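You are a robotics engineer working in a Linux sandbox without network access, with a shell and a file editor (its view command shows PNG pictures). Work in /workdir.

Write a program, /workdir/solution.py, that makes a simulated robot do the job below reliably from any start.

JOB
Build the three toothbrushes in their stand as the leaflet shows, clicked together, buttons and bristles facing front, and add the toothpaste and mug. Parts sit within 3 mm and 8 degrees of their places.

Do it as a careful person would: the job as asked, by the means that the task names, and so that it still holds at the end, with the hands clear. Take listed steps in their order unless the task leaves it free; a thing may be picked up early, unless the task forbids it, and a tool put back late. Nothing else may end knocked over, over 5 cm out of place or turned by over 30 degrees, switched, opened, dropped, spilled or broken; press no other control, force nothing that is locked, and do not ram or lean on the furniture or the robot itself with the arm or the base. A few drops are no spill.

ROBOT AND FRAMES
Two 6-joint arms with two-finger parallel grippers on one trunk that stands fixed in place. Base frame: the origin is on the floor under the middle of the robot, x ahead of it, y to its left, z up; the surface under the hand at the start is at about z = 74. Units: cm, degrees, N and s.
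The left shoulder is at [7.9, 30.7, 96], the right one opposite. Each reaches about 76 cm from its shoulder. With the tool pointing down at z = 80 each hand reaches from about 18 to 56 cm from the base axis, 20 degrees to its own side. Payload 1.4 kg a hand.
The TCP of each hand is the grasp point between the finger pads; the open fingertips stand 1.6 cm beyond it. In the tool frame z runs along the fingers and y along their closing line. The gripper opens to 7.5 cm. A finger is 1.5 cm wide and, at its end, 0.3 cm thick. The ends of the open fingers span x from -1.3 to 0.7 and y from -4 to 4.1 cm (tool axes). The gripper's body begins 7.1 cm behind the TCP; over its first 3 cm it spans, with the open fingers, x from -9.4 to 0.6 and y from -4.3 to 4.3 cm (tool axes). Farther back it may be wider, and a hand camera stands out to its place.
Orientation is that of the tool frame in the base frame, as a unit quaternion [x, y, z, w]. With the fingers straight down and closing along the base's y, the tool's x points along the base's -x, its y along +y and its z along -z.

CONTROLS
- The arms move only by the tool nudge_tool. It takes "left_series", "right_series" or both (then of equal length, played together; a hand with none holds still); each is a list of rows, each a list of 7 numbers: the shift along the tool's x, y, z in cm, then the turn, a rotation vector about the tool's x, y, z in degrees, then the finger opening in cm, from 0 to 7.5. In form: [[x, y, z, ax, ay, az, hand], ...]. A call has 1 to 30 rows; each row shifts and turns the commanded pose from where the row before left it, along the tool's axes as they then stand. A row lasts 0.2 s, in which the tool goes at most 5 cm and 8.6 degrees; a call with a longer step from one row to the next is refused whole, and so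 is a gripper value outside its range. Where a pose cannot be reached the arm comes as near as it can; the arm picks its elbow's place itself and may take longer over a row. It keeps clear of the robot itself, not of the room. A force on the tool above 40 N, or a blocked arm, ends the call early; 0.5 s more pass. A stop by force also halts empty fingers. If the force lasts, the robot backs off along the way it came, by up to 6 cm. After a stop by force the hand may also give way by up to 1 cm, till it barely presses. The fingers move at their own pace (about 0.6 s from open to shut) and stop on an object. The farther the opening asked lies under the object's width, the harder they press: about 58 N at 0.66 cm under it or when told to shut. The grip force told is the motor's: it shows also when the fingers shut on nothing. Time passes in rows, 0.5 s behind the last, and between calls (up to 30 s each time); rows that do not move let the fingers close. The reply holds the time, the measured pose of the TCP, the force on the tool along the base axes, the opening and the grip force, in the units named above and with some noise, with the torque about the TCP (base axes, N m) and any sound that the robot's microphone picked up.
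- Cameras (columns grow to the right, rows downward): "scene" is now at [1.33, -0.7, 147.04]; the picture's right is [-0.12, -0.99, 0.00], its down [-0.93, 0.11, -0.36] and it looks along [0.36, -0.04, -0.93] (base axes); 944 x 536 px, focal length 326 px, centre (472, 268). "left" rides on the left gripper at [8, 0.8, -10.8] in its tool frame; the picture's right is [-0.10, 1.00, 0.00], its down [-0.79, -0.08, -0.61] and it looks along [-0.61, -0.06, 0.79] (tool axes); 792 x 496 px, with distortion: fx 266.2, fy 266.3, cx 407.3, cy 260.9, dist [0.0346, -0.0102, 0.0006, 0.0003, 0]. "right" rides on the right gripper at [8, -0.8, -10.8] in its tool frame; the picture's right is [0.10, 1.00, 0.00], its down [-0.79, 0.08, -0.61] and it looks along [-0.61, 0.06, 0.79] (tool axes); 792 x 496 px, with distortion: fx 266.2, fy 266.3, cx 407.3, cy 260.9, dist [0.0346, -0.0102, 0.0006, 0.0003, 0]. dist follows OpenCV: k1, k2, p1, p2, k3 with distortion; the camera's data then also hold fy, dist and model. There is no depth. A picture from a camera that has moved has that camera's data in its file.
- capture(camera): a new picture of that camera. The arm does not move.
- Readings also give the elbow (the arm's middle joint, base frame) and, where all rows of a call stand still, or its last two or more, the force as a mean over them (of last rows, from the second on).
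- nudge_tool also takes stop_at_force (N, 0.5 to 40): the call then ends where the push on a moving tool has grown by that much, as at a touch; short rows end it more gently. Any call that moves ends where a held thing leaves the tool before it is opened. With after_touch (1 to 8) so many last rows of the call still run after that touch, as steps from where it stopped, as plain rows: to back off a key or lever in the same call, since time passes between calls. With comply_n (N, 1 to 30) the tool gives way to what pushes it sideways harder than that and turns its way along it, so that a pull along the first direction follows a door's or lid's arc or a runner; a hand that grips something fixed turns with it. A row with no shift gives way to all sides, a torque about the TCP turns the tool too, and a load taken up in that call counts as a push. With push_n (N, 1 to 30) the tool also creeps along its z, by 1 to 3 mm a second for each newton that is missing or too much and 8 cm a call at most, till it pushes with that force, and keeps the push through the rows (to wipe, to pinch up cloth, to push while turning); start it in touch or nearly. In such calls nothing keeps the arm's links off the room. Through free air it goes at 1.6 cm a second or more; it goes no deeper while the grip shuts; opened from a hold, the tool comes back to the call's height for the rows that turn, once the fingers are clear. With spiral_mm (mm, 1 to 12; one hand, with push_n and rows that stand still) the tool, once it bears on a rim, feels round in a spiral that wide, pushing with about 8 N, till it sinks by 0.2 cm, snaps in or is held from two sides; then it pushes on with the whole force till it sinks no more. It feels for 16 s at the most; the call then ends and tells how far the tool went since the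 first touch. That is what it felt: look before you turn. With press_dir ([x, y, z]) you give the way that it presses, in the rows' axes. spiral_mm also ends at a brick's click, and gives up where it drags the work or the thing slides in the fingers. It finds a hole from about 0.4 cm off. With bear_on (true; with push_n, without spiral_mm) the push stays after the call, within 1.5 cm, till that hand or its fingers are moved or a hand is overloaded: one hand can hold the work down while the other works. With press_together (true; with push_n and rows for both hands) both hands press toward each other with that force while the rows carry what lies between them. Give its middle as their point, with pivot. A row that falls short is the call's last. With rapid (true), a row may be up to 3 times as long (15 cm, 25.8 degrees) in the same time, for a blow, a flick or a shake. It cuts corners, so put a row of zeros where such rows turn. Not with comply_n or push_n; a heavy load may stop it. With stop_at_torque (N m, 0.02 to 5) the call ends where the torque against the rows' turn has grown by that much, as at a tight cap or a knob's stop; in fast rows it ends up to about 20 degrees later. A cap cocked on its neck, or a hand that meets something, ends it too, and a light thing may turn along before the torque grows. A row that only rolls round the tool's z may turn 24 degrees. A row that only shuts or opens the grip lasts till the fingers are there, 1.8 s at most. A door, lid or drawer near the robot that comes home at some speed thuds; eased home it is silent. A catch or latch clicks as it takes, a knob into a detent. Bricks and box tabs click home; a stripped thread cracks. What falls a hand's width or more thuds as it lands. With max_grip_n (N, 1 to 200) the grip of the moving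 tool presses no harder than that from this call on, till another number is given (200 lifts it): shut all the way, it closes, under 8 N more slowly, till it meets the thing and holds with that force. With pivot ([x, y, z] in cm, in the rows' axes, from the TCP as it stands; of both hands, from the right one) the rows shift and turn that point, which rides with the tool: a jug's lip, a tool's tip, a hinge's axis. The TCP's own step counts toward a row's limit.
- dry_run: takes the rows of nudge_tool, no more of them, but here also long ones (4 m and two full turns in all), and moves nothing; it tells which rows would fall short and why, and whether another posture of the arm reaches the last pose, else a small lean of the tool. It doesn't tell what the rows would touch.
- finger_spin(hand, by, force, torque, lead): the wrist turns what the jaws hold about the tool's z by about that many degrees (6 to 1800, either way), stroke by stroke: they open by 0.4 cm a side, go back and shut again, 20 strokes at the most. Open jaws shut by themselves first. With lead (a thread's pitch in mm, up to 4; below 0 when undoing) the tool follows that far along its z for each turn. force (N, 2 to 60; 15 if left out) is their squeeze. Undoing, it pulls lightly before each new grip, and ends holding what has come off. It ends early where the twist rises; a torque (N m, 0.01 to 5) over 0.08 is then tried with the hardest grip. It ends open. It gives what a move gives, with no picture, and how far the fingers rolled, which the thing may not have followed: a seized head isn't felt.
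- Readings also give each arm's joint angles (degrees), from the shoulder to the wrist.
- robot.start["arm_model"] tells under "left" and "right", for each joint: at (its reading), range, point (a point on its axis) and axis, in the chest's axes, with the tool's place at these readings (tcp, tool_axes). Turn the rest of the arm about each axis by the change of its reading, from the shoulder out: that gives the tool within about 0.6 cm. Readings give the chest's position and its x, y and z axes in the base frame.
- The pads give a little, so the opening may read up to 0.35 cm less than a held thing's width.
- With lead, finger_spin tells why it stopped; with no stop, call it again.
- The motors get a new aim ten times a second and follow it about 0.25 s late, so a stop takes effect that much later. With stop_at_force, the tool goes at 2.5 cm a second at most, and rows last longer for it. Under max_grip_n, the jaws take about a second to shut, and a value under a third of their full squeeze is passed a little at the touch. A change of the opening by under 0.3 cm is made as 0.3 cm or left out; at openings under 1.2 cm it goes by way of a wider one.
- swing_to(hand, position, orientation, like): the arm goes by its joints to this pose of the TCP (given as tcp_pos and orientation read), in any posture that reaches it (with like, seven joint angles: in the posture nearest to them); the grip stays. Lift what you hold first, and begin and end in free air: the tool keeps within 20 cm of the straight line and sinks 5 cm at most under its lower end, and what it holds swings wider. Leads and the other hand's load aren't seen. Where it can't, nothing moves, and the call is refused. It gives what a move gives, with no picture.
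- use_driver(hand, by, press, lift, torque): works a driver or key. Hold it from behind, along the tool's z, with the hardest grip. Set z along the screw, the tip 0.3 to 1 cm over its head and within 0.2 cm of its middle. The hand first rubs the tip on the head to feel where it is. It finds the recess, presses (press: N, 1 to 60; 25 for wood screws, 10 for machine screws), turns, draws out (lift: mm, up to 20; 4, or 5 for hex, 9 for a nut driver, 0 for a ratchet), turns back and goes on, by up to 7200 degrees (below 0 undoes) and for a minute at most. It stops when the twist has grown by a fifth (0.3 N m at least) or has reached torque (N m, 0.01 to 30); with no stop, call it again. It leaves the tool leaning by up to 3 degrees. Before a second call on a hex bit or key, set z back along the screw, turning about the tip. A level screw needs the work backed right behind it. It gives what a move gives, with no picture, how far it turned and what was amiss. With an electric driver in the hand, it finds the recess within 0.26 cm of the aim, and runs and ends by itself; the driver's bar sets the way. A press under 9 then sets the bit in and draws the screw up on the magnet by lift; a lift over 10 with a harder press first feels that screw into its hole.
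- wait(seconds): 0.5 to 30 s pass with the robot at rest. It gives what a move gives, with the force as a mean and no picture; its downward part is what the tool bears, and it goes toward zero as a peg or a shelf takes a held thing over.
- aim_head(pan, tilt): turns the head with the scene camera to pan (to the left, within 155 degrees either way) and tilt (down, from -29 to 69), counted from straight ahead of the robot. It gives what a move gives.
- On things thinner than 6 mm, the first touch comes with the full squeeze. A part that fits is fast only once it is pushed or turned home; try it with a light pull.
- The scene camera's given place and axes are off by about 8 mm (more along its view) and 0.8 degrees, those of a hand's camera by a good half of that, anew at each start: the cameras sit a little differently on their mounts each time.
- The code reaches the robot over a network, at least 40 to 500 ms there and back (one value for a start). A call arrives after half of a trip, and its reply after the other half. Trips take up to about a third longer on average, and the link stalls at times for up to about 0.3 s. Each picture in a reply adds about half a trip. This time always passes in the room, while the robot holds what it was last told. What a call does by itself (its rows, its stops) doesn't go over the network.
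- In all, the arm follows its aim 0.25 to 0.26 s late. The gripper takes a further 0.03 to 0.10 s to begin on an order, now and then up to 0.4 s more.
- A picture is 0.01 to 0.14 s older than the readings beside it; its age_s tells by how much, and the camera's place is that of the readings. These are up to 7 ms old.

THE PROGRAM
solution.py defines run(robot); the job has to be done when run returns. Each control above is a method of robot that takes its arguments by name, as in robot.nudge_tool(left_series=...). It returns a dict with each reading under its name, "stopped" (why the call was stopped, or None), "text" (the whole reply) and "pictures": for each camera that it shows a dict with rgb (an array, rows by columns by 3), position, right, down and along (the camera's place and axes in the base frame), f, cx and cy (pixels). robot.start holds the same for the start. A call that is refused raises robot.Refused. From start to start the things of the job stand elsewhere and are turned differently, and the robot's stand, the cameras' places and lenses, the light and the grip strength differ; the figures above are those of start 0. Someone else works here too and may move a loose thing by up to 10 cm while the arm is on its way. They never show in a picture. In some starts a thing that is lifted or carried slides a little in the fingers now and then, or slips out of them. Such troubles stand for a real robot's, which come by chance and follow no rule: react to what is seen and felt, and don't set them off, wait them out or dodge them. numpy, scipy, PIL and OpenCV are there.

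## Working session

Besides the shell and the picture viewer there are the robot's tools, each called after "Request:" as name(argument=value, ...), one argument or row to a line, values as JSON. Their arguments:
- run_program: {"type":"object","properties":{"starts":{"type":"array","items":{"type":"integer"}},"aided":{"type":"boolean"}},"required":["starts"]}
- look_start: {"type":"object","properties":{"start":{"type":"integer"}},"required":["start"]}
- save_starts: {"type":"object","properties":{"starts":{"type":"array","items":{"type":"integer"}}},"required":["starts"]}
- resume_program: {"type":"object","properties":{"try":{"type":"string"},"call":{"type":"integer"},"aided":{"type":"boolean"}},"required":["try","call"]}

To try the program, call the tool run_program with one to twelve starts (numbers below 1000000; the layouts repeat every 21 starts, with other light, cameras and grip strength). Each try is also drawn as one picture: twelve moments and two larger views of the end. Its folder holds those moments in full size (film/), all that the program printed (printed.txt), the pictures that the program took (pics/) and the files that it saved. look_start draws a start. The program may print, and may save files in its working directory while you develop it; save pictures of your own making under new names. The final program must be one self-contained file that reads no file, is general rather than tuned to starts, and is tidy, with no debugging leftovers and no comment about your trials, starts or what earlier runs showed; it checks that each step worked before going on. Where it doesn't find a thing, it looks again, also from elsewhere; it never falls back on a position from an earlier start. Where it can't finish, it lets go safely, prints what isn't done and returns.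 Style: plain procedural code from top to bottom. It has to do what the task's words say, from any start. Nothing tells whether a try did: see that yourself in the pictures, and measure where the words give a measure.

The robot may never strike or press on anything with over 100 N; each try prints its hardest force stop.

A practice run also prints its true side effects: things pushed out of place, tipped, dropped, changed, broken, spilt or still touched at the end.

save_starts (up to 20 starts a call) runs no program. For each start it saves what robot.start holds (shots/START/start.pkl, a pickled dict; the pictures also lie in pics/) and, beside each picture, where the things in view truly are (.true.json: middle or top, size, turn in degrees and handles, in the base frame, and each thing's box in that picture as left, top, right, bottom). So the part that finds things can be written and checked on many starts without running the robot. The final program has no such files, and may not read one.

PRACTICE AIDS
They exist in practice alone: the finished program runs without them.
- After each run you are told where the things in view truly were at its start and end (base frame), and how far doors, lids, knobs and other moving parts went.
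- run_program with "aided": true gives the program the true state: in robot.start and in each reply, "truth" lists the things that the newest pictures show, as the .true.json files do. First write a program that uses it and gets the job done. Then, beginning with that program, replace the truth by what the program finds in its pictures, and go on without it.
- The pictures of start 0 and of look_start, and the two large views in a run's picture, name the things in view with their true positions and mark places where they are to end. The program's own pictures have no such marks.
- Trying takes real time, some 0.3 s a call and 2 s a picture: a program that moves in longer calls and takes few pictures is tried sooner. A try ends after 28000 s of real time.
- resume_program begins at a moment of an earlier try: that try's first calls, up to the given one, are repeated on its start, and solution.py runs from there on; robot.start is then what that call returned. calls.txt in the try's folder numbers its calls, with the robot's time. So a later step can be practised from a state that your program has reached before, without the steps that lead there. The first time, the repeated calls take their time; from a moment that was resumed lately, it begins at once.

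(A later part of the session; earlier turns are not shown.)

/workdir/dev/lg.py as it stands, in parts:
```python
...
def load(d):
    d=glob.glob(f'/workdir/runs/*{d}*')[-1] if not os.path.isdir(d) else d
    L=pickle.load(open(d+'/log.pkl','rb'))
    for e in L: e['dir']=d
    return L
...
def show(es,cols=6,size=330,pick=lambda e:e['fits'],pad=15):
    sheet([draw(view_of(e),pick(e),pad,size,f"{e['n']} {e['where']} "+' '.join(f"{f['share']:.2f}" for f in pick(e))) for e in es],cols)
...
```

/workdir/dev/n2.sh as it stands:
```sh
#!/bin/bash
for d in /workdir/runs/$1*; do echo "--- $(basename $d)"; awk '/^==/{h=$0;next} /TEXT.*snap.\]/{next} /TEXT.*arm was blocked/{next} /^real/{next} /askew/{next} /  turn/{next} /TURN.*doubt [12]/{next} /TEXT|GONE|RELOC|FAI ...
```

Request:
run_program(
  starts=[154,155,156,157,158,159,160,161,162,163,164,165],
  aided=true,
)

```text
start 154: the program ran to its end; ended at 1216 s after 488 calls; force stops 0; side effects: none; picture: runs/049_start154/film.png
truly, at the start (base frame, cm): toothbrush stand middle [41.8, -4.5, 75.4], turned -169.0 degrees; battery sleeve middle [52.2, 29.3, 76.4], turned 141.0 degrees; toothbrush battery middle [44.2, 16.9, 76.5], turned -174.0 degrees; battery sleeve middle [61.9, 40.7, 76.4], turned 46.0 degrees; toothbrush battery middle [26.5, 34.2, 76.5], turned 42.0 degrees; battery sleeve middle [46.9, 7.1, 76.4], turned -151.0 degrees; toothbrush battery middle [31.1, 5.5, 76.5], turned -48.0 degrees; toothpaste tube middle [44.8, 48.1, 80.3], turned -6.0 degrees; tooth mug middle [41.4, 23.3, 78.2], turned -11.0 degrees; motor unit middle [36.8, -29.9, 80.0], turned -94.0 degrees; brush head middle [29.1, -35.9, 78.5], turned -94.0 degrees; motor unit middle [36.3, -36.4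, 80.0], turned -94.0 degrees; brush head middle [30.1, -22.9, 78.5], turned -94.0 degrees; motor unit middle [37.3, -23.4, 80.0], turned -94.0 degrees; brush head middle [29.6, -29.4, 78.5], turned -94.0 degrees; peg board middle [33.3, -29.7, 75.3], turned -94.0 degrees
truly, at the end (base frame, cm): toothbrush stand middle [41.8, -4.5, 75.4], turned -169.0 degrees; battery sleeve middle [55.2, -2.3, 77.2], turned 116.0 degrees; battery sleeve middle [49.0, -3.5, 77.2], turned -3.0 degrees; battery sleeve middle [42.9, -4.7, 77.2], turned -154.0 degrees; toothpaste tube middle [36.6, -6.0, 81.1], turned 11.0 degrees; tooth mug middle [29.5, -7.0, 79.0], turned 13.0 degrees; motor unit middle [55.2, -2.3, 84.0], turned -169.0 degrees; brush head middle [55.1, -2.1, 91.1], turned -169.0 degrees; motor unit middle [49.0, -3.5, 84.0], turned -169.0 degrees; brush head middle [49.0, -3.3, 91.1], turned -169.0 degrees; motor unit middle [42.9, -4.7, 84.0], turned -170.0 degrees; brush head middle [42.8, -4.5, 91.1], turned -170.0 degrees; peg board middle [33.2, -29.6, 75.3], turned -94.0 degrees; cell block middle [26.0, 17.0, 74.9], turned -90.0 degrees
All parts are in place.

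start 155: the program ran to its end; ended at 1304 s after 527 calls; force stops 0; side effects: none; picture: runs/049_start155/film.png
truly, at the start (base frame, cm): toothbrush stand middle [50.8, 10.4, 75.4], turned -88.0 degrees; battery sleeve middle [61.4, 19.3, 76.4], turned 151.0 degrees; toothbrush battery middle [51.4, 49.3, 76.5], turned -96.0 degrees; battery sleeve middle [38.8, 8.6, 76.4], turned 1.0 degrees; toothbrush battery middle [68.4, 37.8, 76.5], turned 136.0 degrees; battery sleeve middle [37.1, 43.6, 76.4], turned -119.0 degrees; toothbrush battery middle [61.3, 2.2, 76.5], turned -12.0 degrees; toothpaste tube middle [52.5, 33.2, 80.3], turned -63.0 degrees; tooth mug middle [60.9, 33.7, 78.2], turned -136.0 degrees; motor unit middle [55.0, -18.4, 80.0], turned -53.0 degrees; brush head middle [53.1, -27.9, 78.5], turned -53.0 degrees; motor unit middle [58.8, -23.6, 80.0], turned -53.0 degrees; brush head middle [45.3, -17.5, 78.5], turned -53.0 degrees; motor unit middle [51.1, -13.2, 80.0], turned -53.0 degrees; brush head middle [49.2, -22.7, 78.5], turned -53.0 degrees; cell block middle [41.0, 22.0, 74.9], turned -90.0 degrees
truly, at the end (base frame, cm): toothbrush stand middle [50.8, 10.4, 75.4], turned -88.0 degrees; battery sleeve middle [50.7, 23.9, 77.2], turned 138.0 degrees; battery sleeve middle [50.9, 17.7, 77.2], turned 18.0 degrees; battery sleeve middle [51.1, 11.4, 77.2], turned -162.0 degrees; toothpaste tube middle [51.5, 5.0, 81.1], turned -86.0 degrees; tooth mug middle [51.3, -2.1, 79.0], turned -123.0 degrees; motor unit middle [50.7, 23.9, 84.0], turned -88.0 degrees; brush head middle [50.5, 23.9, 91.1], turned -89.0 degrees; motor unit middle [50.9, 17.7, 84.0], turned -89.0 degrees; brush head middle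 [50.7, 17.7, 91.1], turned -87.0 degrees; motor unit middle [51.1, 11.4, 84.0], turned -88.0 degrees; brush head middle [50.9, 11.3, 91.1], turned -88.0 degrees
All parts are in place.

start 156: the program ran to its end; ended at 1110 s after 449 calls; force stops 0; side effects: none; picture: runs/049_start156/film.png
truly, at the start (base frame, cm): toothbrush stand middle [45.1, 0.9, 75.4], turned -130.0 degrees; battery sleeve middle [56.2, 31.2, 76.4], turned -5.0 degrees; toothbrush battery middle [34.0, 32.9, 76.5], turned -90.0 degrees; battery sleeve middle [42.3, 21.9, 76.4], turned -18.0 degrees; toothbrush battery middle [29.3, 28.1, 76.5], turned -125.0 degrees; battery sleeve middle [39.8, 27.7, 76.4], turned 148.0 degrees; toothbrush battery middle [27.0, -9.4, 76.5], turned 161.0 degrees; toothpaste tube middle [39.8, 37.6, 80.3], turned -112.0 degrees; tooth mug middle [49.8, 31.1, 78.2], turned -160.0 degrees; motor unit middle [33.4, -31.6, 80.0], turned -99.0 degrees; brush head middle [25.3, -36.9, 78.5], turned -99.0 degrees; motor unit middle [32.4, -38.0, 80.0], turned -99.0 degrees; brush head middle [27.3, -24.1, 78.5], turned -99.0 degrees; motor unit middle [34.4, -25.2, 80.0], turned -99.0 degrees; brush head middle [26.3, -30.5, 78.5], turned -99.0 degrees; peg board middle [29.9, -31.1, 75.3], turned -99.0 degrees
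truly, at the end (base frame, cm): toothbrush stand middle [45.1, 0.9, 75.4], turned -130.0 degrees; battery sleeve middle [54.1, 10.9, 77.2], turned -55.0 degrees; battery sleeve middle [50.0, 6.2, 77.2], turned -25.0 degrees; battery sleeve middle [45.9, 1.4, 77.2], turned 96.0 degrees; toothpaste tube middle [41.9, -3.6, 81.1], turned -134.0 degrees; tooth mug middle [37.1, -8.7, 79.0], turned 96.0 degrees; motor unit middle [54.1, 10.9, 84.0], turned -132.0 degrees; brush head middle [54.0, 11.1, 91.1], turned -128.0 degrees; motor unit middle [50.0, 6.2, 84.0], turned -132.0 degrees; brush head middle [49.9, 6.3, 91.1], turned -130.0 degrees; motor unit middle [45.9, 1.4, 84.0], turned -131.0 degrees; brush head middle [45.8, 1.5, 91.1], turned -129.0 degrees; peg board middle [29.9, -31.0, 75.3], turned -99.0 degrees
All parts are in place.

start 157: the program ran to its end; ended at 1056 s after 422 calls; force stops 0; side effects: none; picture: runs/049_start157/film.png
truly, at the start (base frame, cm): toothbrush stand middle [51.0, 0.0, 75.4], turned -90.0 degrees; battery sleeve middle [45.1, 36.6, 76.4], turned -176.0 degrees; toothbrush battery middle [63.3, -5.5, 76.5], turned 88.0 degrees; battery sleeve middle [49.1, 43.2, 76.4], turned -28.0 degrees; toothbrush battery middle [42.8, 6.9, 76.5], turned 102.0 degrees; battery sleeve middle [51.0, 26.5, 76.4], turned -73.0 degrees; toothbrush battery middle [60.4, -22.0, 76.5], turned 151.0 degrees; toothpaste tube middle [66.1, 30.1, 80.3], turned 174.0 degrees; tooth mug middle [62.7, 10.0, 78.2], turned 12.0 degrees; motor unit middle [49.1, -35.8, 80.0], turned -72.0 degrees; brush head middle [44.3, -44.2, 78.5], turned -72.0 degrees; motor unit middle [51.2, -42.0, 80.0], turned -72.0 degrees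; brush head middle [40.3, -31.9, 78.5], turned -72.0 degrees; motor unit middle [47.1, -29.7, 80.0], turned -72.0 degrees; brush head middle [42.3, -38.1, 78.5], turned -72.0 degrees; cell block middle [36.0, 12.0, 74.9], turned -90.0 degrees
truly, at the end (base frame, cm): toothbrush stand middle [51.0, 0.0, 75.4], turned -90.0 degrees; battery sleeve middle [51.4, 13.5, 77.2], turned 166.0 degrees; battery sleeve middle [51.4, 7.2, 77.2], turned -75.0 degrees; battery sleeve middle [51.4, 0.9, 77.2], turned -104.0 degrees; toothpaste tube middle [51.5, -5.5, 81.1], turned -90.0 degrees; tooth mug middle [51.0, -12.6, 79.0], turned 75.0 degrees; motor unit middle [51.4, 13.5, 84.0], turned -92.0 degrees; brush head middle [51.2, 13.5, 91.1], turned -90.0 degrees; motor unit middle [51.4, 7.2, 84.0], turned -91.0 degrees; brush head middle [51.2, 7.2, 91.1], turned -88.0 degrees; motor unit middle [51.4, 0.9, 84.0], turned -93.0 degrees; brush head middle [51.2, 0.9, 91.1], turned -90.0 degrees; peg board middle [45.6, -36.9, 75.3], turned -72.0 degrees
All parts are in place.

start 158: the program ran to its end; ended at 1242 s after 445 calls; force stops 0; side effects: none; picture: runs/049_start158/film.png
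truly, at the start (base frame, cm): toothbrush stand middle [47.2, 3.9, 75.4], turned 102.0 degrees; battery sleeve middle [63.7, 32.5, 76.4], turned -146.0 degrees; toothbrush battery middle [72.4, 22.8, 76.5], turned 143.0 degrees; battery sleeve middle [36.3, 35.1, 76.4], turned -165.0 degrees; toothbrush battery middle [68.9, 18.8, 76.5], turned 74.0 degrees; battery sleeve middle [40.1, 44.2, 76.4], turned 48.0 degrees; toothbrush battery middle [35.9, 13.5, 76.5], turned 129.0 degrees; toothpaste tube middle [42.9, 29.9, 80.3], turned -2.0 degrees; tooth mug middle [53.9, 26.5, 78.2], turned 174.0 degrees; motor unit middle [49.8, -31.0, 80.0], turned -99.0 degrees; brush head middle [41.7, -36.4, 78.5], turned -99.0 degrees; motor unit middle [48.9, -37.4, 80.0], turned -99.0 degrees; brush head middle [43.7, -23.5, 78.5], turned -99.0 degrees; motor unit middle [50.8, -24.6, 80.0], turned -99.0 degrees; brush head middle [42.7, -29.9, 78.5], turned -99.0 degrees; peg board middle [46.4, -30.5, 75.3], turned -99.0 degrees
truly, at the end (base frame, cm): toothbrush stand middle [47.2, 3.9, 75.4], turned 102.0 degrees; battery sleeve middle [49.6, -9.4, 77.2], turned 176.0 degrees; battery sleeve middle [48.3, -3.2, 77.2], turned 115.0 degrees; battery sleeve middle [47.0, 2.9, 77.2], turned -4.0 degrees; toothpaste tube middle [45.7, 9.0, 81.1], turned -80.0 degrees; tooth mug middle [44.7, 16.0, 79.0], turned 99.0 degrees; motor unit middle [49.6, -9.4, 84.0], turned 101.0 degrees; brush head middle [49.8, -9.3, 91.1], turned 101.0 degrees; motor unit middle [48.3, -3.2, 84.0], turned 100.0 degrees; brush head middle [48.5, -3.2, 91.1], turned 102.0 degrees; motor unit middle [47.0, 2.9, 84.0], turned 101.0 degrees; brush head middle [47.2, 2.9, 91.1], turned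 102.0 degrees
All parts are in place.

start 159: the program ran to its end; ended at 1208 s after 465 calls; force stops 0; side effects: none; picture: runs/049_start159/film.png
truly, at the start (base frame, cm): toothbrush stand middle [47.7, 8.9, 75.4], turned -97.0 degrees; battery sleeve middle [58.7, 43.7, 76.4], turned -39.0 degrees; toothbrush battery middle [41.6, 50.4, 76.5], turned 102.0 degrees; battery sleeve middle [44.8, 43.0, 76.4], turned -60.0 degrees; toothbrush battery middle [32.9, 5.6, 76.5], turned 139.0 degrees; battery sleeve middle [27.5, 38.4, 76.4], turned 113.0 degrees; toothbrush battery middle [34.6, 0.7, 76.5], turned -17.0 degrees; toothpaste tube middle [37.7, 33.9, 80.3], turned 32.0 degrees; tooth mug middle [46.1, 34.4, 78.2], turned -111.0 degrees; motor unit middle [50.2, -19.8, 80.0], turned -70.0 degrees; brush head middle [45.7, -28.4, 78.5], turned -70.0 degrees; motor unit middle [52.5, -25.9, 80.0], turned -70.0 degrees; brush head middle [41.2, -16.2, 78.5], turned -70.0 degrees; motor unit middle [47.9, -13.7, 80.0], turned -70.0 degrees; brush head middle [43.5, -22.3, 78.5], turned -70.0 degrees; cell block middle [31.0, 22.0, 74.9], turned -90.0 degrees
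truly, at the end (base frame, cm): toothbrush stand middle [47.7, 8.9, 75.4], turned -97.0 degrees; battery sleeve middle [49.8, 22.2, 77.2], turned -53.0 degrees; battery sleeve middle [49.0, 16.0, 77.2], turned -82.0 degrees; battery sleeve middle [48.2, 9.7, 77.2], turned 36.0 degrees; toothpaste tube middle [47.5, 3.5, 81.1], turned -97.0 degrees; tooth mug middle [46.1, -3.6, 79.0], turned 166.0 degrees; motor unit middle [49.8, 22.2, 84.0], turned -97.0 degrees; brush head middle [49.6, 22.2, 91.1], turned -97.0 degrees; motor unit middle [49.0, 16.0, 84.0], turned -100.0 degrees; brush head middle [48.8, 16.0, 91.1], turned -97.0 degrees; motor unit middle [48.2, 9.7, 84.0], turned -98.0 degrees; brush head middle [48.0, 9.7, 91.1], turned -98.0 degrees; cell block middle [31.0, 22.0, 74.9], turned -90.0 degrees
All parts are in place.

start 160: the program ran to its end; ended at 1019 s after 422 calls; force stops 0; side effects: none; picture: runs/049_start160/film.png
truly, at the start (base frame, cm): toothbrush stand middle [39.5, -0.4, 75.4], turned 180.0 degrees; battery sleeve middle [42.7, 51.6, 76.4], turned 164.0 degrees; toothbrush battery middle [30.0, 34.8, 76.5], turned -133.0 degrees; battery sleeve middle [65.2, 28.6, 76.4], turned -75.0 degrees; toothbrush battery middle [21.7, 6.8, 76.5], turned 47.0 degrees; battery sleeve middle [47.9, 44.6, 76.4], turned -8.0 degrees; toothbrush battery middle [34.6, 42.0, 76.5], turned -81.0 degrees; toothpaste tube middle [41.0, 20.1, 80.3], turned -12.0 degrees; tooth mug middle [47.8, 37.3, 78.2], turned 75.0 degrees; motor unit middle [50.4, -24.6, 80.0], turned -105.0 degrees; brush head middle [41.8, -29.0, 78.5], turned -105.0 degrees; motor unit middle [48.8, -30.9, 80.0], turned -105.0 degrees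; brush head middle [45.2, -16.5, 78.5], turned -105.0 degrees; motor unit middle [52.1, -18.3, 80.0], turned -105.0 degrees; brush head middle [43.5, -22.8, 78.5], turned -105.0 degrees; cell block middle [26.0, 22.0, 74.9], turned -90.0 degrees
truly, at the end (base frame, cm): toothbrush stand middle [39.5, -0.3, 75.4], turned 180.0 degrees; battery sleeve middle [40.4, -0.8, 77.2], turned -104.0 degrees; toothpaste tube middle [34.1, -0.7, 81.1], turned -1.0 degrees; tooth mug middle [27.0, -0.2, 79.0], turned 56.0 degrees; motor unit middle [53.1, -0.9, 84.0], turned 179.0 degrees; brush head middle [53.1, -0.7, 91.1], turned 180.0 degrees; motor unit middle [46.7, -0.8, 84.0], turned 177.0 degrees; brush head middle [46.7, -0.6, 91.1], turned 178.0 degrees; motor unit middle [40.4, -0.8, 84.0], turned 179.0 degrees; brush head middle [40.4, -0.6, 91.1], turned 180.0 degrees; cell block middle [26.0, 22.0, 74.9], turned -90.0 degrees
All parts are in place.

start 161: the program ran to its end; ended at 951 s after 369 calls; force stops 0; side effects: none; picture: runs/049_start161/film.png
truly, at the start (base frame, cm): toothbrush stand middle [47.7, 11.2, 75.4], turned -65.0 degrees; battery sleeve middle [42.8, 43.3, 76.4], turned 23.0 degrees; toothbrush battery middle [31.7, 12.9, 76.5], turned -90.0 degrees; battery sleeve middle [67.0, 35.3, 76.4], turned 154.0 degrees; toothbrush battery middle [43.6, 38.9, 76.5], turned -19.0 degrees; battery sleeve middle [36.6, 44.3, 76.4], turned 41.0 degrees; toothbrush battery middle [26.7, -6.3, 76.5], turned 126.0 degrees; toothpaste tube middle [51.3, 49.6, 80.3], turned 166.0 degrees; tooth mug middle [52.9, 39.3, 78.2], turned 72.0 degrees; motor unit middle [56.4, -18.5, 80.0], turned -76.0 degrees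; brush head middle [50.9, -26.5, 78.5], turned -76.0 degrees; motor unit middle [57.9, -24.8, 80.0], turned -76.0 degrees; brush head middle [47.8, -13.9, 78.5], turned -76.0 degrees; motor unit middle [54.8, -12.2, 80.0], turned -76.0 degrees; brush head middle [49.4, -20.2, 78.5], turned -76.0 degrees; cell block middle [31.0, 27.0, 74.9], turned -90.0 degrees
truly, at the end (base frame, cm): toothbrush stand middle [47.7, 11.2, 75.4], turned -65.0 degrees; battery sleeve middle [42.4, 23.6, 77.2], turned -51.0 degrees; battery sleeve middle [45.0, 17.8, 77.2], turned 131.0 degrees; battery sleeve middle [47.7, 12.1, 77.2], turned -14.0 degrees; toothpaste tube middle [50.3, 6.5, 81.1], turned 115.0 degrees; tooth mug middle [52.9, -0.1, 79.0], turned 22.0 degrees; motor unit middle [42.4, 23.6, 84.0], turned -67.0 degrees; brush head middle [42.3, 23.6, 91.1], turned -66.0 degrees; motor unit middle [45.0, 17.8, 84.0], turned -66.0 degrees; brush head middle [44.8, 17.7, 91.1], turned -67.0 degrees; motor unit middle [47.7, 12.1, 84.0], turned -65.0 degrees; brush head middle [47.5, 12.0, 91.1], turned -63.0 degrees; cell block middle [31.0, 27.0, 74.9], turned -90.0 degrees
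All parts are in place.

start 162: the program ran to its end; ended at 1037 s after 442 calls; force stops 0; side effects: none; picture: runs/049_start162/film.png
truly, at the start (base frame, cm): toothbrush stand middle [46.0, 10.0, 75.4], turned -90.0 degrees; battery sleeve middle [63.0, 56.5, 76.4], turned 64.0 degrees; toothbrush battery middle [37.2, 13.1, 76.5], turned 67.0 degrees; battery sleeve middle [47.9, 43.9, 76.4], turned 179.0 degrees; toothbrush battery middle [34.6, 8.2, 76.5], turned -13.0 degrees; battery sleeve middle [37.7, 49.5, 76.4], turned 9.0 degrees; toothbrush battery middle [37.0, 3.4, 76.5], turned 151.0 degrees; toothpaste tube middle [49.4, 35.2, 80.3], turned 153.0 degrees; tooth mug middle [54.4, 22.3, 78.2], turned -1.0 degrees; motor unit middle [51.3, -19.4, 80.0], turned -65.0 degrees; brush head middle [47.6, -28.3, 78.5], turned -65.0 degrees; motor unit middle [54.1, -25.2, 80.0], turned -65.0 degrees; brush head middle [42.0, -16.6, 78.5], turned -65.0 degrees; motor unit middle [48.5, -13.5, 80.0], turned -65.0 degrees; brush head middle [44.8, -22.5, 78.5], turned -65.0 degrees; cell block middle [31.0, 22.0, 74.9], turned -90.0 degrees
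truly, at the end (base frame, cm): toothbrush stand middle [46.0, 10.0, 75.4], turned -90.0 degrees; battery sleeve middle [46.3, 23.5, 77.2], turned 30.0 degrees; battery sleeve middle [46.4, 17.2, 77.2], turned 135.0 degrees; battery sleeve middle [46.4, 11.0, 77.2], turned -45.0 degrees; toothpaste tube middle [46.4, 4.5, 81.1], turned 91.0 degrees; tooth mug middle [45.9, -2.6, 79.0], turned -61.0 degrees; motor unit middle [46.3, 23.5, 84.0], turned -91.0 degrees; brush head middle [46.1, 23.5, 91.1], turned -91.0 degrees; motor unit middle [46.4, 17.2, 84.0], turned -92.0 degrees; brush head middle [46.2, 17.2, 91.1], turned -87.0 degrees; motor unit middle [46.4, 11.0, 84.0], turned -90.0 degrees; brush head middle [46.2, 11.0, 91.1], turned -92.0 degrees; cell block middle [31.0, 22.0, 74.9], turned -90.0 degrees
All parts are in place.

start 163: the program ran to its end; ended at 1105 s after 441 calls; force stops 0; side effects: none; picture: runs/049_start163/film.png
truly, at the start (base frame, cm): toothbrush stand middle [40.4, 6.8, 75.4], turned -87.0 degrees; battery sleeve middle [20.9, 21.4, 76.4], turned 87.0 degrees; toothbrush battery middle [30.8, -3.7, 76.5], turned 136.0 degrees; battery sleeve middle [27.1, 5.5, 76.4], turned 61.0 degrees; toothbrush battery middle [55.4, 11.2, 76.5], turned -107.0 degrees; battery sleeve middle [31.8, 42.6, 76.4], turned -32.0 degrees; toothbrush battery middle [37.5, 36.3, 76.5], turned -129.0 degrees; toothpaste tube middle [58.4, 40.0, 80.3], turned 10.0 degrees; tooth mug middle [52.3, 22.8, 78.2], turned -131.0 degrees; motor unit middle [50.5, -23.9, 80.0], turned -108.0 degrees; brush head middle [41.6, -27.8, 78.5], turned -108.0 degrees; motor unit middle [48.4, -30.0, 80.0], turned -108.0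 degrees; brush head middle [45.6, -15.4, 78.5], turned -108.0 degrees; motor unit middle [52.5, -17.7, 80.0], turned -108.0 degrees; brush head middle [43.6, -21.6, 78.5], turned -108.0 degrees; cell block middle [26.0, 22.0, 74.9], turned -90.0 degrees
truly, at the end (base frame, cm): toothbrush stand middle [40.4, 6.8, 75.4], turned -87.0 degrees; battery sleeve middle [40.1, 20.4, 77.2], turned -11.0 degrees; battery sleeve middle [40.4, 14.0, 77.2], turned 51.0 degrees; battery sleeve middle [40.8, 7.8, 77.2], turned -132.0 degrees; toothpaste tube middle [41.2, 1.4, 81.1], turned -87.0 degrees; tooth mug middle [41.1, -5.7, 79.0], turned -166.0 degrees; motor unit middle [40.1, 20.4, 84.0], turned -88.0 degrees; brush head middle [39.9, 20.4, 91.1], turned -87.0 degrees; motor unit middle [40.4, 14.0, 84.0], turned -85.0 degrees; brush head middle [40.2, 14.0, 91.1], turned -88.0 degrees; motor unit middle [40.8, 7.8, 84.0], turned -87.0 degrees; brush head middle [40.6, 7.8, 91.1], turned -87.0 degrees; cell block middle [26.0, 22.0, 74.9], turned -90.0 degrees
All parts are in place.

start 164: the program ran to its end; ended at 1177 s after 438 calls; force stops 0; side effects: none; picture: runs/049_start164/film.png
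truly, at the start (base frame, cm): toothbrush stand middle [61.7, -4.0, 75.4], turned 68.0 degrees; battery sleeve middle [47.4, 12.8, 76.4], turned 46.0 degrees; toothbrush battery middle [56.2, 26.4, 76.5], turned -52.0 degrees; battery sleeve middle [41.3, 36.2, 76.4], turned -100.0 degrees; toothbrush battery middle [37.9, 25.1, 76.5], turned -61.0 degrees; battery sleeve middle [47.9, 18.4, 76.4], turned -171.0 degrees; toothbrush battery middle [48.3, 4.6, 76.5], turned -177.0 degrees; toothpaste tube middle [59.6, 37.4, 80.3], turned 101.0 degrees; tooth mug middle [66.4, 24.7, 78.2], turned 52.0 degrees; motor unit middle [48.3, -36.6, 80.0], turned -112.0 degrees; brush head middle [39.2, -40.0, 78.5], turned -112.0 degrees; motor unit middle [45.9, -42.7, 80.0], turned -112.0 degrees; motor unit middle [50.7, -30.6, 80.0], turned -112.0 degrees; brush head middle [41.6, -34.0, 78.5], turned -112.0 degrees; peg board middle [45.0, -35.4, 75.3], turned -112.0 degrees; cell block middle [41.0, 12.0, 74.9], turned -90.0 degrees
truly, at the end (base frame, cm): toothbrush stand middle [61.6, -4.0, 75.4], turned 68.0 degrees; battery sleeve middle [56.1, -16.4, 77.2], turned 3.0 degrees; battery sleeve middle [58.5, -10.5, 77.2], turned 173.0 degrees; battery sleeve middle [60.9, -4.6, 77.2], turned 172.0 degrees; toothpaste tube middle [63.3, 1.1, 81.1], turned 68.0 degrees; tooth mug middle [66.4, 7.5, 79.0], turned 6.0 degrees; motor unit middle [56.1, -16.4, 84.0], turned 65.0 degrees; brush head middle [56.3, -16.5, 91.1], turned 67.0 degrees; motor unit middle [58.5, -10.5, 84.0], turned 68.0 degrees; brush head middle [58.7, -10.6, 91.1], turned 67.0 degrees; motor unit middle [60.9, -4.6, 84.0], turned 67.0 degrees; brush head middle [61.1, -4.7, 91.1],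 turned 68.0 degrees; peg board middle [44.7, -35.4, 75.3], turned -112.0 degrees
All parts are in place.

start 165: the program ran to its end; ended at 951 s after 365 calls; force stops 0; side effects: none; picture: runs/049_start165/film.png
truly, at the start (base frame, cm): toothbrush stand middle [42.6, -1.2, 75.4], turned -100.0 degrees; battery sleeve middle [39.9, 20.2, 76.4], turned 33.0 degrees; toothbrush battery middle [27.6, 32.6, 76.5], turned -130.0 degrees; battery sleeve middle [57.5, 21.4, 76.4], turned 29.0 degrees; toothbrush battery middle [57.5, 11.5, 76.5], turned -78.0 degrees; battery sleeve middle [67.9, 31.0, 76.4], turned -120.0 degrees; toothbrush battery middle [27.0, 1.4, 76.5], turned 3.0 degrees; toothpaste tube middle [56.2, -0.2, 80.3], turned -107.0 degrees; tooth mug middle [40.0, 27.1, 78.2], turned -89.0 degrees; motor unit middle [45.9, -30.0, 80.0], turned -53.0 degrees; brush head middle [44.0, -39.5, 78.5], turned -53.0 degrees; motor unit middle [49.8, -35.2, 80.0], turned -53.0 degrees; brush head middle [36.2, -29.1, 78.5], turned -53.0 degrees; motor unit middle [42.0, -24.8, 80.0], turned -53.0 degrees; brush head middle [40.1, -34.3, 78.5], turned -53.0 degrees; peg board middle [43.1, -32.1, 75.3], turned -53.0 degrees
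truly, at the end (base frame, cm): toothbrush stand middle [42.6, -1.2, 75.4], turned -100.0 degrees; battery sleeve middle [45.3, 12.1, 77.2], turned 65.0 degrees; toothbrush battery middle [43.2, -0.4, 77.7], turned 140.0 degrees; battery sleeve middle [44.2, 5.7, 77.2], turned 3.0 degrees; toothbrush battery middle [44.2, 5.7, 77.7], turned -86.0 degrees; battery sleeve middle [43.2, -0.4, 77.2], turned -146.0 degrees; toothbrush battery middle [45.3, 12.1, 77.7], turned 33.0 degrees; toothpaste tube middle [42.0, -6.6, 81.1], turned -100.0 degrees; tooth mug middle [40.3, -13.6, 79.0], turned -90.0 degrees; motor unit middle [45.3, 12.1, 84.0], turned -100.0 degrees; brush head middle [45.1, 12.1, 91.1], turned -101.0 degrees; motor unit middle [44.2, 5.7, 84.0], turned -104.0 degrees; brush head middle [44.0, 5.8, 91.1], turned -100.0 degrees; motor unit middle [43.2, -0.4, 84.0], turned -101.0 degrees; brush head middle [43.0, -0.4, 91.1], turned -100.0 degrees; peg board middle [42.8, -32.0, 75.3], turned -54.0 degrees
All parts are in place.
```

```bash
cd /workdir/dev; ./n2.sh 048 130 12; ./n2.sh 049 130 14
```

```text
--- 048_start153
  INSPECT 40 mug.y True [65.17 16.16 78.25] tilt 0 to 0 |true [ 0.18 -0.22 -0.05] z74.0 t0
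== head.t right head 34 pitch 10 cost 8.6  relay [ 38. -48.] tilt 0 call 260
  ROUTE 269 3.5 top 6.3 gaps [0.19 0.19 1.6 ]
== head.o right head 33 pitch 30 cost 12.0  relay [ 38. -24.] tilt 0 call 348
  ROUTE 356 3.5 top 8.7 gaps [0.27 0.27 1.6 ]
== mug.y left head -15 pitch 58 cost 4.4   call 417
  TAKE FAILED width 7.31
  STALL mug.y 1
--- 049_start154
== head.t left head -45 pitch 54 cost 3.5   call 254
  PUT ASIDE
  STALL head.t 1
--- 049_start155
  SEARCH battery.t
  RELOCATE 36 battery.t False None 
  RELOCATE 38 battery.t False None 
  RELOCATE 40 battery.t True [68.61 39.1  76.45] tilt 0 to 126 |true [-0.49 -0.33  0.05] z74.0 t0
  INSPECT 47 battery.t True [68.6  38.46 76.45] tilt 0 to 0 |true [-0.47  0.31  0.05] z74.0 t0
== head.t right head 37 pitch 30 cost 6.9  relay [ 38. -12.] tilt 0 call 272
  ROUTE 280 3.5 top 9.5 gaps [0.22 0.22 1.6 ]
== tube.b left head -62 pitch 20 cost 8.9  relay [38.  6.] tilt 0 call 415
   # 426 TEXT ['stopped in row 7 (left hand): the held thing left the tool; the commanded pose is now the measured one']
  LOAD GONE 427 0
  TAKE FAILED width 3.02
  STALL tube.b 1
  SEARCH tube.b
  RELOCATE 434 tube.b True [52.41 32.95 80.3 ] tilt 0 to 9 |true [-0.15  0.03 -0.  ] z74.0 t0 y1
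--- 049_start156
  GONE 35 mug.y
  GONE 36 mug.y
  RELOCATE 36 mug.y True [55.54 25.44 76.8 ] tilt 90 to 25 |true [-1.28 -0.58  1.4 ] z74.0 t0
  INSPECT 40 mug.y True [54.27 24.96 78.25] tilt 0 to 0 |true [-0.01 -0.08 -0.05] z74.0 t0
--- 049_start157
== head.o right head 18 pitch 37 cost 1.2   call 321
  TWIST CHECK calls 3
--- 049_start158
--- 049_start159
--- 049_start160
  INSPECT 39 mug.y True [47.61 37.07 78.25] tilt 0 to 0 |true [ 0.32 -0.25 -0.05] z74.0 t0
--- 049_start161
  INSPECT 39 mug.y True [52.56 37.54 78.25] tilt 0 to 0 |true [-0.04 -0.03 -0.05] z74.0 t0
--- 049_start162
== sleeve.p left head 24 pitch 20 cost 0.0   call 57
  GONE 66 mug.y
  GONE 68 mug.y
  RELOCATE 68 mug.y True [57.83 31.78 78.25] tilt 0 to 41 |true [-0.18 -0.17 -0.05] z74.0 t0
  INSPECT 86 mug.y True [57.85 31.78 78.25] tilt 0 to 0 |true [-0.2  -0.17 -0.05] z74.0 t0
--- 049_start163
== sleeve.t right head 138 pitch 54 cost 4.0   call 36
  GONE 65 motor.t
== sleeve.p left head -59 pitch 20 cost 0.0   call 67
   # 77 TEXT ['stopped in row 7 (left hand): the held thing left the tool; the commanded pose is now the measured one']
  SEARCH sleeve.p
  RELOCATE 83 sleeve.p True [32.59  8.88 76.4 ] tilt 0 to 129 |true [ 0.02 -0.04  0.  ] z74.0 t0
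  INSPECT 89 sleeve.p True [32.48  8.82 76.4 ] tilt 0 to 0 |true [0.12 0.02 0.  ] z74.0 t0
--- 049_start164
--- 049_start165
```

```bash
cd /workdir/dev; cat build.py chk.py; grep -h FINAL /workdir/runs/049_start15[456]/notes.txt | cut -c1-100 | head -45
```

```text
import glob,sys,os
os.chdir('/workdir/dev')
parts=[open(f).read().strip('\n') for f in sorted(glob.glob('src/*.py'))]
text='\n\n\n'.join(parts)+'\n'
open('lib.py','w').write(text)
if len(sys.argv)>1:
    if sys.argv[1]=='final': open('../solution.py','w').write(text)
    else: open('../solution.py','w').write(text+'\n\n'+'\n\n'.join(open(f).read() for f in sys.argv[1:]))
# unused names / undefined names in the final
import ast,builtins,re,symtable
s=open('/workdir/solution.py').read();t=ast.parse(s)
top={n.name for n in t.body if isinstance(n,ast.FunctionDef)}
for n in t.body:
    if isinstance(n,ast.Assign):
        for x in ast.walk(n.targets[0]):
            if isinstance(x,ast.Name): top.add(x.id)
    if isinstance(n,(ast.Import,ast.ImportFrom)):
        for a in n.names: top.add((a.asname or a.name).split('.')[0])
loads=[x.id for x in ast.walk(t) if isinstance(x,ast.Name) and isinstance(x.ctx,ast.Load)]
print('unused',sorted(top-set(loads)))
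def walk(st):
    for sym in st.get_symbols():
        if sym.is_global() and sym.is_referenced() and sym.get_name() not in top and not hasattr(builtins,sym.get_name()): print('undefined',st.get_name(),sym.get_name())
    for c in st.get_children(): walk(c)
walk(symtable.symtable(s,'s','exec'))
for f in t.body:
    if isinstance(f,ast.FunctionDef):
        st={x.id for x in ast.walk(f) if isinstance(x,ast.Name) and isinstance(x.ctx,ast.Store)}|{a.arg for a in f.args.args}
        ld={x.id for x in ast.walk(f) if isinstance(x,ast.Name) and isinstance(x.ctx,ast.Load)}
        if st-ld-{'_'}: print('unused local',f.name,st-ld-{'_'})
        sh=st&top
        if sh: print('shadows',f.name,sh)
FINAL sleeve.t True |true [0.07 0.02 0.  ] z74.8 t0
FINAL sleeve.p True |true [0.06 0.02 0.  ] z74.8 t0
FINAL sleeve.o True |true [0.14 0.02 0.  ] z74.8 t0
FINAL battery.t True 
FINAL battery.p True 
FINAL battery.o True 
FINAL motor.t True |true [0.07 0.02 0.  ] z78.8 t0 y0
FINAL motor.p True |true [0.06 0.02 0.  ] z78.8 t0 y0
FINAL motor.o True |true [0.14 0.02 0.  ] z78.8 t0 y-1
FINAL head.t True |true [-0.03  0.22  0.1 ] z87.3 t0 y0
FINAL head.p True |true [0.06 0.22 0.1 ] z87.3 t0 y0
FINAL head.o True |true [0.04 0.22 0.1 ] z87.3 t0 y-1
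FINAL mug.y True |true [-0.03 -0.11 -0.05] z74.8 t0
FINAL tube.b True |true [ 0.02 -0.08  0.  ] z74.8 t0 y0
FINAL sleeve.t True |true [-0.03 -0.01  0.  ] z74.8 t0
FINAL sleeve.p True |true [-0.05  0.09  0.  ] z74.8 t0
FINAL sleeve.o True |true [-0.07  0.09  0.  ] z74.8 t0
FINAL battery.t True 
FINAL battery.p True 
FINAL battery.o True 
FINAL motor.t True |true [-0.03 -0.01  0.  ] z78.8 t0 y0
FINAL motor.p True |true [-0.05  0.09  0.  ] z78.8 t0 y-1
FINAL motor.o True |true [-0.07  0.09  0.  ] z78.8 t0 y0
FINAL head.t True |true [-0.23 -0.01  0.1 ] z87.3 t0 y-1
FINAL head.p True |true [-0.25  0.09  0.1 ] z87.3 t0 y1
FINAL head.o True |true [-0.27 -0.01  0.1 ] z87.3 t0 y0
FINAL mug.y True |true [ 0.06 -0.01 -0.05] z74.8 t0
FINAL tube.b True |true [ 0.11 -0.02  0.  ] z74.8 t0 y2
FINAL sleeve.t True |true [ 0.02 -0.08  0.  ] z74.8 t0
FINAL sleeve.p True |true [-0.03  0.04  0.  ] z74.8 t0
FINAL sleeve.o True |true [-0.08  0.07  0.  ] z74.8 t0
FINAL battery.t True 
FINAL battery.p True 
FINAL battery.o True 
FINAL motor.t True |true [ 0.02 -0.08  0.  ] z78.8 t0 y-2
FINAL motor.p True |true [-0.03  0.04  0.  ] z78.8 t0 y-2
FINAL motor.o True |true [-0.08  0.07  0.  ] z78.8 t0 y-1
FINAL head.t True |true [-0.08  0.12  0.1 ] z87.4 t0 y2
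FINAL head.p True |true [-0.13  0.14  0.1 ] z87.3 t0 y0
FINAL head.o True |true [-0.18  0.17  0.1 ] z87.3 t0 y1
FINAL mug.y True |true [ 0.03 -0.02 -0.05] z74.8 t0
FINAL tube.b True |true [-0.04 -0.11  0.  ] z74.8 t0 y-4
```

```bash
cd /workdir/dev; grep -A14 "== mug.y left head -15" /workdir/runs/048_start153/notes.txt | cut -c1-170; echo; grep -A48 "== head.t left head -45" /workdir/runs/049_start154/notes.txt | cut -c1-170 | head -70
```

```text
== mug.y left head -15 pitch 58 cost 4.4   call 417
  see 419 True 0.13 0.37 0.82 [6.29 0.94 0.04 0.  ] |true [-0.32 -0.37 -0.09] z74.0 t0
  TAKE FAILED width 7.31
  END False placed False
  STALL mug.y 1
== mug.y left head 0 pitch 58 cost 4.6   call 420
  see 422 True 0.98 0.98 0.95 [-0.26 -0.03  0.11 -0.  ] |true [-0.07 -0.34 -0.2 ] z74.0 t0
  see 424 True 0.91 0.91 0.93 [-0.02  0.03  0.04 -0.  ] |true [-0.07 -0.36 -0.24] z74.0 t0
  see 426 True 0.90 0.90 0.90 [0.04 0.08 0.   0.  ] |true [-0.1  -0.44 -0.24] z74.0 t0
  grip 427 5.43 25.3
  load 429 w 5.43 0.84 0.86 0.90 0.43 0.43 0.86 0.86 0.50 0.85 0.48 0.77 foot [-0.03  0.    0.08] rot [0.02 0.42 0.  ] |true [-0.09 -0.45 -0.31] z75.2 t2
  route 431 3.5 top 15.2 gaps [0.79 0.79 0.98]
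  load 434 w 5.43 0.95 foot [-0.   -0.01 -0.04] rot [0.07 0.   0.  ] |true [-0.02 -0.11 -0.23] z78.7 t1
  seat 0.89 base [0.17 0.14] foot [-0.11 -0.07  1.95]
  load 436 w 5.43 0.99 foot [-0.01  0.    0.01] rot [ 0.1   0.16 -0.  ] |true [-0.12 -0.34 -0.23] z77.1 t1

== head.t left head -45 pitch 54 cost 3.5   call 254
  see 258 True 0.83 0.97 0.83 [ 0.9  -0.83  0.02 -0.59] |true [-0.91  1.01 -0.07] z74.0 t0 y-0
  see 260 True 0.75 0.75 0.80 [ 0.46 -0.68  0.06 -0.95] |true [-1.36  1.69 -0.13] z74.0 t0 y1
  see 262 True 0.71 0.72 0.73 [-0.15  0.12 -0.05  0.48] |true [-1.21  1.57 -0.08] z74.0 t0 y0
  see 264 True 0.74 0.70 0.69 [ 0.08 -0.2  -0.03  1.28] |true [-1.29  1.77 -0.05] z74.0 t0 y-1
  grip 265 0.89 58.3
  load 267 w 0.89 1.00 foot [-0.06 -0.28  0.01] rot [ 0.21  0.15 -0.  ] |true [-1.36  1.85 -0.08] z76.2 t0 y0
  route 268 3.5 top 21.1 gaps [1.83 1.12 1.7 ]
  load 270 w 0.89 0.98 foot [-0.05 -0.   -0.  ] rot [-0.09  0.18  0.  ] |true [-0.11  2.12  0.27] z91.5 t1 y0
  seat 0.94 0.94 base [ 0.21 -0.36] foot [ 0.06 -0.29  1.85]
  load 272 w 0.89 1.00 foot [-0.04  0.01  0.02] rot [0.39 0.12 0.  ] |true [-0.09  2.15  0.17] z90.4 t1 y0
  seat 1.00 0.91 base [ 0.15 -0.28] foot [-0.03  0.15  0.72]
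  SINK 274 1.5 aim [ 0.25  0.12 -0.09] from [0.21 0.16 1.02] end [-0.   -0.26 -0.88] 
  SINK 275 1.5 aim [ 0.25  0.12 -1.18] from [-0.   -0.26 -0.88] end [-0.06 -0.36 -2.31] 
  SINK 277 1.5 aim [ 0.08  0.11 -0.09] from [ 0.24 -0.15  1.07] end [-0.27 -0.27 -1.47] 
  SINK 279 1.5 aim [ 0.42  0.12 -0.09] from [0.63 0.13 1.13] end [ 0.04 -0.29 -0.97] 
  SINK 280 1.5 aim [ 0.42  0.12 -1.27] from [ 0.04 -0.29 -0.97] end [-0.23 -0.12 -2.56] 
  SINK 282 1.5 aim [ 0.19  0.26 -0.09] from [0.08 0.25 0.84] end [-0.34 -0.05 -1.49] 
  SINK 284 1.5 aim [ 0.2  -0.04 -0.09] from [ 0.16 -0.05  1.22] end [-0.17 -0.5  -1.38] 
  load 286 w 0.89 1.00 foot [-0.04  0.    0.02] rot [-0.1   0.16 -0.  ] |true [-0.13  1.96  0.26] z91.5 t3 y1
  seat 1.00 0.94 base [ 0.24 -0.22] foot [ 0.57 -0.47  1.81]
  load 288 w 0.89 0.98 foot [-0.04  0.    0.01] rot [-0.33  0.16 -0.  ] |true [-0.06  2.01  0.21] z90.1 t2 y0
  seat 0.94 0.90 base [ 0.16 -0.18] foot [-0.02  0.12  0.4 ]
  SINK 290 1.5 aim [ 0.13  0.15 -0.02] from [0.06 0.24 1.02] end [-0.3  -0.29 -1.16] 
  SINK 292 1.5 aim [-0.21  0.13 -0.02] from [-0.11  0.08  1.17] end [-0.69 -0.14 -0.77] 
  SINK 293 1.5 aim [-0.2   0.14 -1.07] from [-0.69 -0.14 -0.77] end [-0.74 -0.35 -2.41] 
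  SINK 295 1.5 aim [ 0.47  0.16 -0.02] from [0.49 0.07 1.2 ] end [-0.04 -0.1  -1.02] 
  SINK 296 1.5 aim [ 0.48  0.16 -1.32] from [-0.04 -0.1  -1.02] end [ 0.22 -0.18 -2.12] 
  SINK 298 1.5 aim [-0.09  0.31 -0.02] from [-0.04  0.27  1.31] end [-0.57 -0.05 -1.33] 
  SINK 300 1.5 aim [-0.08 -0.03 -0.02] from [-0.05  0.01  1.02] end [-0.53 -0.47 -1.35] 
  load 302 w 0.89 1.00 foot [-0.04  0.02  0.02] rot [ 0.58  0.1  -0.02] |true [-0.01  1.98  0.21] z91.2 t2 y0
  seat 0.56 0.94 base [ 0.11 -0.2 ] foot [ 0.48 -0.73  1.55]
  load 304 w 0.89 1.00 foot [-0.04  0.    0.01] rot [-0.47  0.15 -0.  ] |true [-0.09  1.95  0.11] z90.3 t2 y0
  seat 1.00 0.95 base [ 0.2  -0.31] foot [-0.05 -0.16  0.73]
  SINK 306 1.5 aim [0.11 0.11 0.  ] from [0.08 0.03 1.07] end [-0.18 -0.31 -1.15] 
  SINK 308 1.5 aim [-0.32  0.1   0.  ] from [-0.24 -0.07  0.79] end [-0.78 -0.25 -0.97] 
  SINK 309 1.5 aim [-0.31  0.1  -1.27] from [-0.78 -0.25 -0.97] end [-0.71 -0.13 -2.23] 
  SINK 311 1.5 aim [0.31 0.31 0.  ] from [0.42 0.29 1.33] end [-0.19  0.01 -1.42] 
  SINK 313 1.5 aim [ 0.32 -0.07  0.  ] from [0.31 0.01 1.32] end [-0.19 -0.41 -1.41] 
  SINK 315 1.5 aim [-0.2  0.1  0. ] from [-0.18  0.29  1.25] end [-0.7  -0.34 -1.43] 
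  PUT ASIDE
  route 316 3.5 top 20.6 gaps [1.29 0.69 1.6 ]
  load 319 w 0.89 1.00 foot [-0.04 -0.    0.02] rot [-0.16  0.05  0.  ] |true [-1.64  0.71  0.22] z75.9 t1 y0
  SINK 321 short [ 0.   -0.03  0.1 ]
  END False placed False
  STALL head.t 1
== head.p right head -4 pitch 10 cost 9.5  relay [ 44. -12.] tilt 0 call 324
  board 0.95 [-0.22  0.13 -0.45]
  see 327 True 0.94 0.94 0.94 [-0.14 -0.05  0.02 -0.08] |true [-0.13  0.05 -0.04] z74.8 t0 y1
```

```bash
cd /workdir/dev; grep -B22 "== head.t left head -45" /workdir/runs/049_start154/notes.txt | cut -c1-170; python3 - <<'E'
from lg import *
L=load('049_start154')
es=[e for e in L if 256<=e['n']<=272]
for e in es: print(e['n'],e['where'],[(round(f['share'],2),f['count']) for f in e['fits']])
show(es[:6],3,480,pick=lambda e:[max(e['fits'],key=lambda f:f['share'])] if e['n']<268 else e['fits'][:1],pad=60)
E
```

```text
  grip 222 2.38 58.2
  load 224 w 2.38 1.00 foot [-0.06  0.01 -0.03] rot [-0.09  0.22 -0.06] |true [ 0.11  0.   -0.05] z77.4 t1 y-0
  route 225 3.5 top 13.4 gaps [1.3  1.24 1.4 ]
  load 228 w 2.38 0.91 foot [-0.02  0.   -0.  ] rot [0.19 0.15 0.68] |true [-0.07  0.02 -0.01] z81.8 t0 y-1
  seat 1.00 0.88 base [ 0.19 -0.06] foot [ 0.17 -0.14  2.23]
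  load 230 w 2.38 0.90 foot [-0.03  0.    0.01] rot [0.08 0.24 0.28] |true [-0.08  0.03 -0.05] z80.6 t0 y-1
  seat 1.00 0.90 base [ 0.18 -0.07] foot [0.06 0.03 1.08]
  SINK 232 1.5 aim [ 0.08 -0.1  -0.29] from [ 0.02 -0.06  1.23] end [ 0.02 -0.12 -0.57] 
  SINK 233 1.5 aim [ 0.08 -0.1  -0.87] from [ 0.02 -0.12 -0.57] end [ 0.15 -0.1  -0.57] 
   # 235 TEXT ['heard: snap']
  PRESS True calls 3 foot [-0.04  0.01  4.86]
  END True placed True
== head.t right head -4 pitch 0 cost 11.1  relay [ 44. -24.] tilt 0 call 239
  board 0.87 [0.34 0.05 0.1 ]
  see 241 True 0.82 0.82 0.82 [-0.07  0.13  0.05  0.02] |true [ 0.01  0.08 -0.07] z74.8 t0 y0
  see 243 True 0.88 0.89 0.87 [-0.02  0.07 -0.02  0.05] |true [ 0.01  0.02 -0.04] z74.8 t0 y0
  grip 244 1.16 57.5
  load 246 w 1.16 0.93 foot [ 0.02 -0.   -0.  ] rot [-0.22 -0.04  0.  ] |true [ 0.04  0.01 -0.02] z77.6 t0 y-0
  route 247 3.5 top 8.1 gaps [0.57 0.57 1.6 ]
  load 249 w 1.16 0.89 foot [-0.   -0.   -0.02] rot [-0.17  0.19  0.  ] |true [-0.1   0.18  0.06] z76.0 t0 y0
  SINK 251 short [ 0.15 -0.12  0.23]
  END True placed False
== head.t left head -45 pitch 54 cost 3.5   call 254
258 reach_for [(np.float64(0.83), np.int64(85)), (np.float64(0.97), np.int64(98)), (np.float64(0.83), np.int64(84))]
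260 reach_for [(np.float64(0.75), np.int64(101)), (np.float64(0.75), np.int64(106)), (np.float64(0.8), np.int64(105))]
262 reach_for [(np.float64(0.71), np.int64(104)), (np.float64(0.72), np.int64(102)), (np.float64(0.73), np.int64(108))]
264 reach_for [(np.float64(0.74), np.int64(99)), (np.float64(0.7), np.int64(99)), (np.float64(0.69), np.int64(97))]
267 take [(np.float64(1.0), np.int64(50))]
270 line_up [(np.float64(0.98), np.int64(49)), (np.float64(0.94), np.int64(15)), (np.float64(0.94), np.int64(88))]
272 line_up [(np.float64(1.0), np.int64(50)), (np.float64(1.0), np.int64(17)), (np.float64(0.91), np.int64(100))]
```

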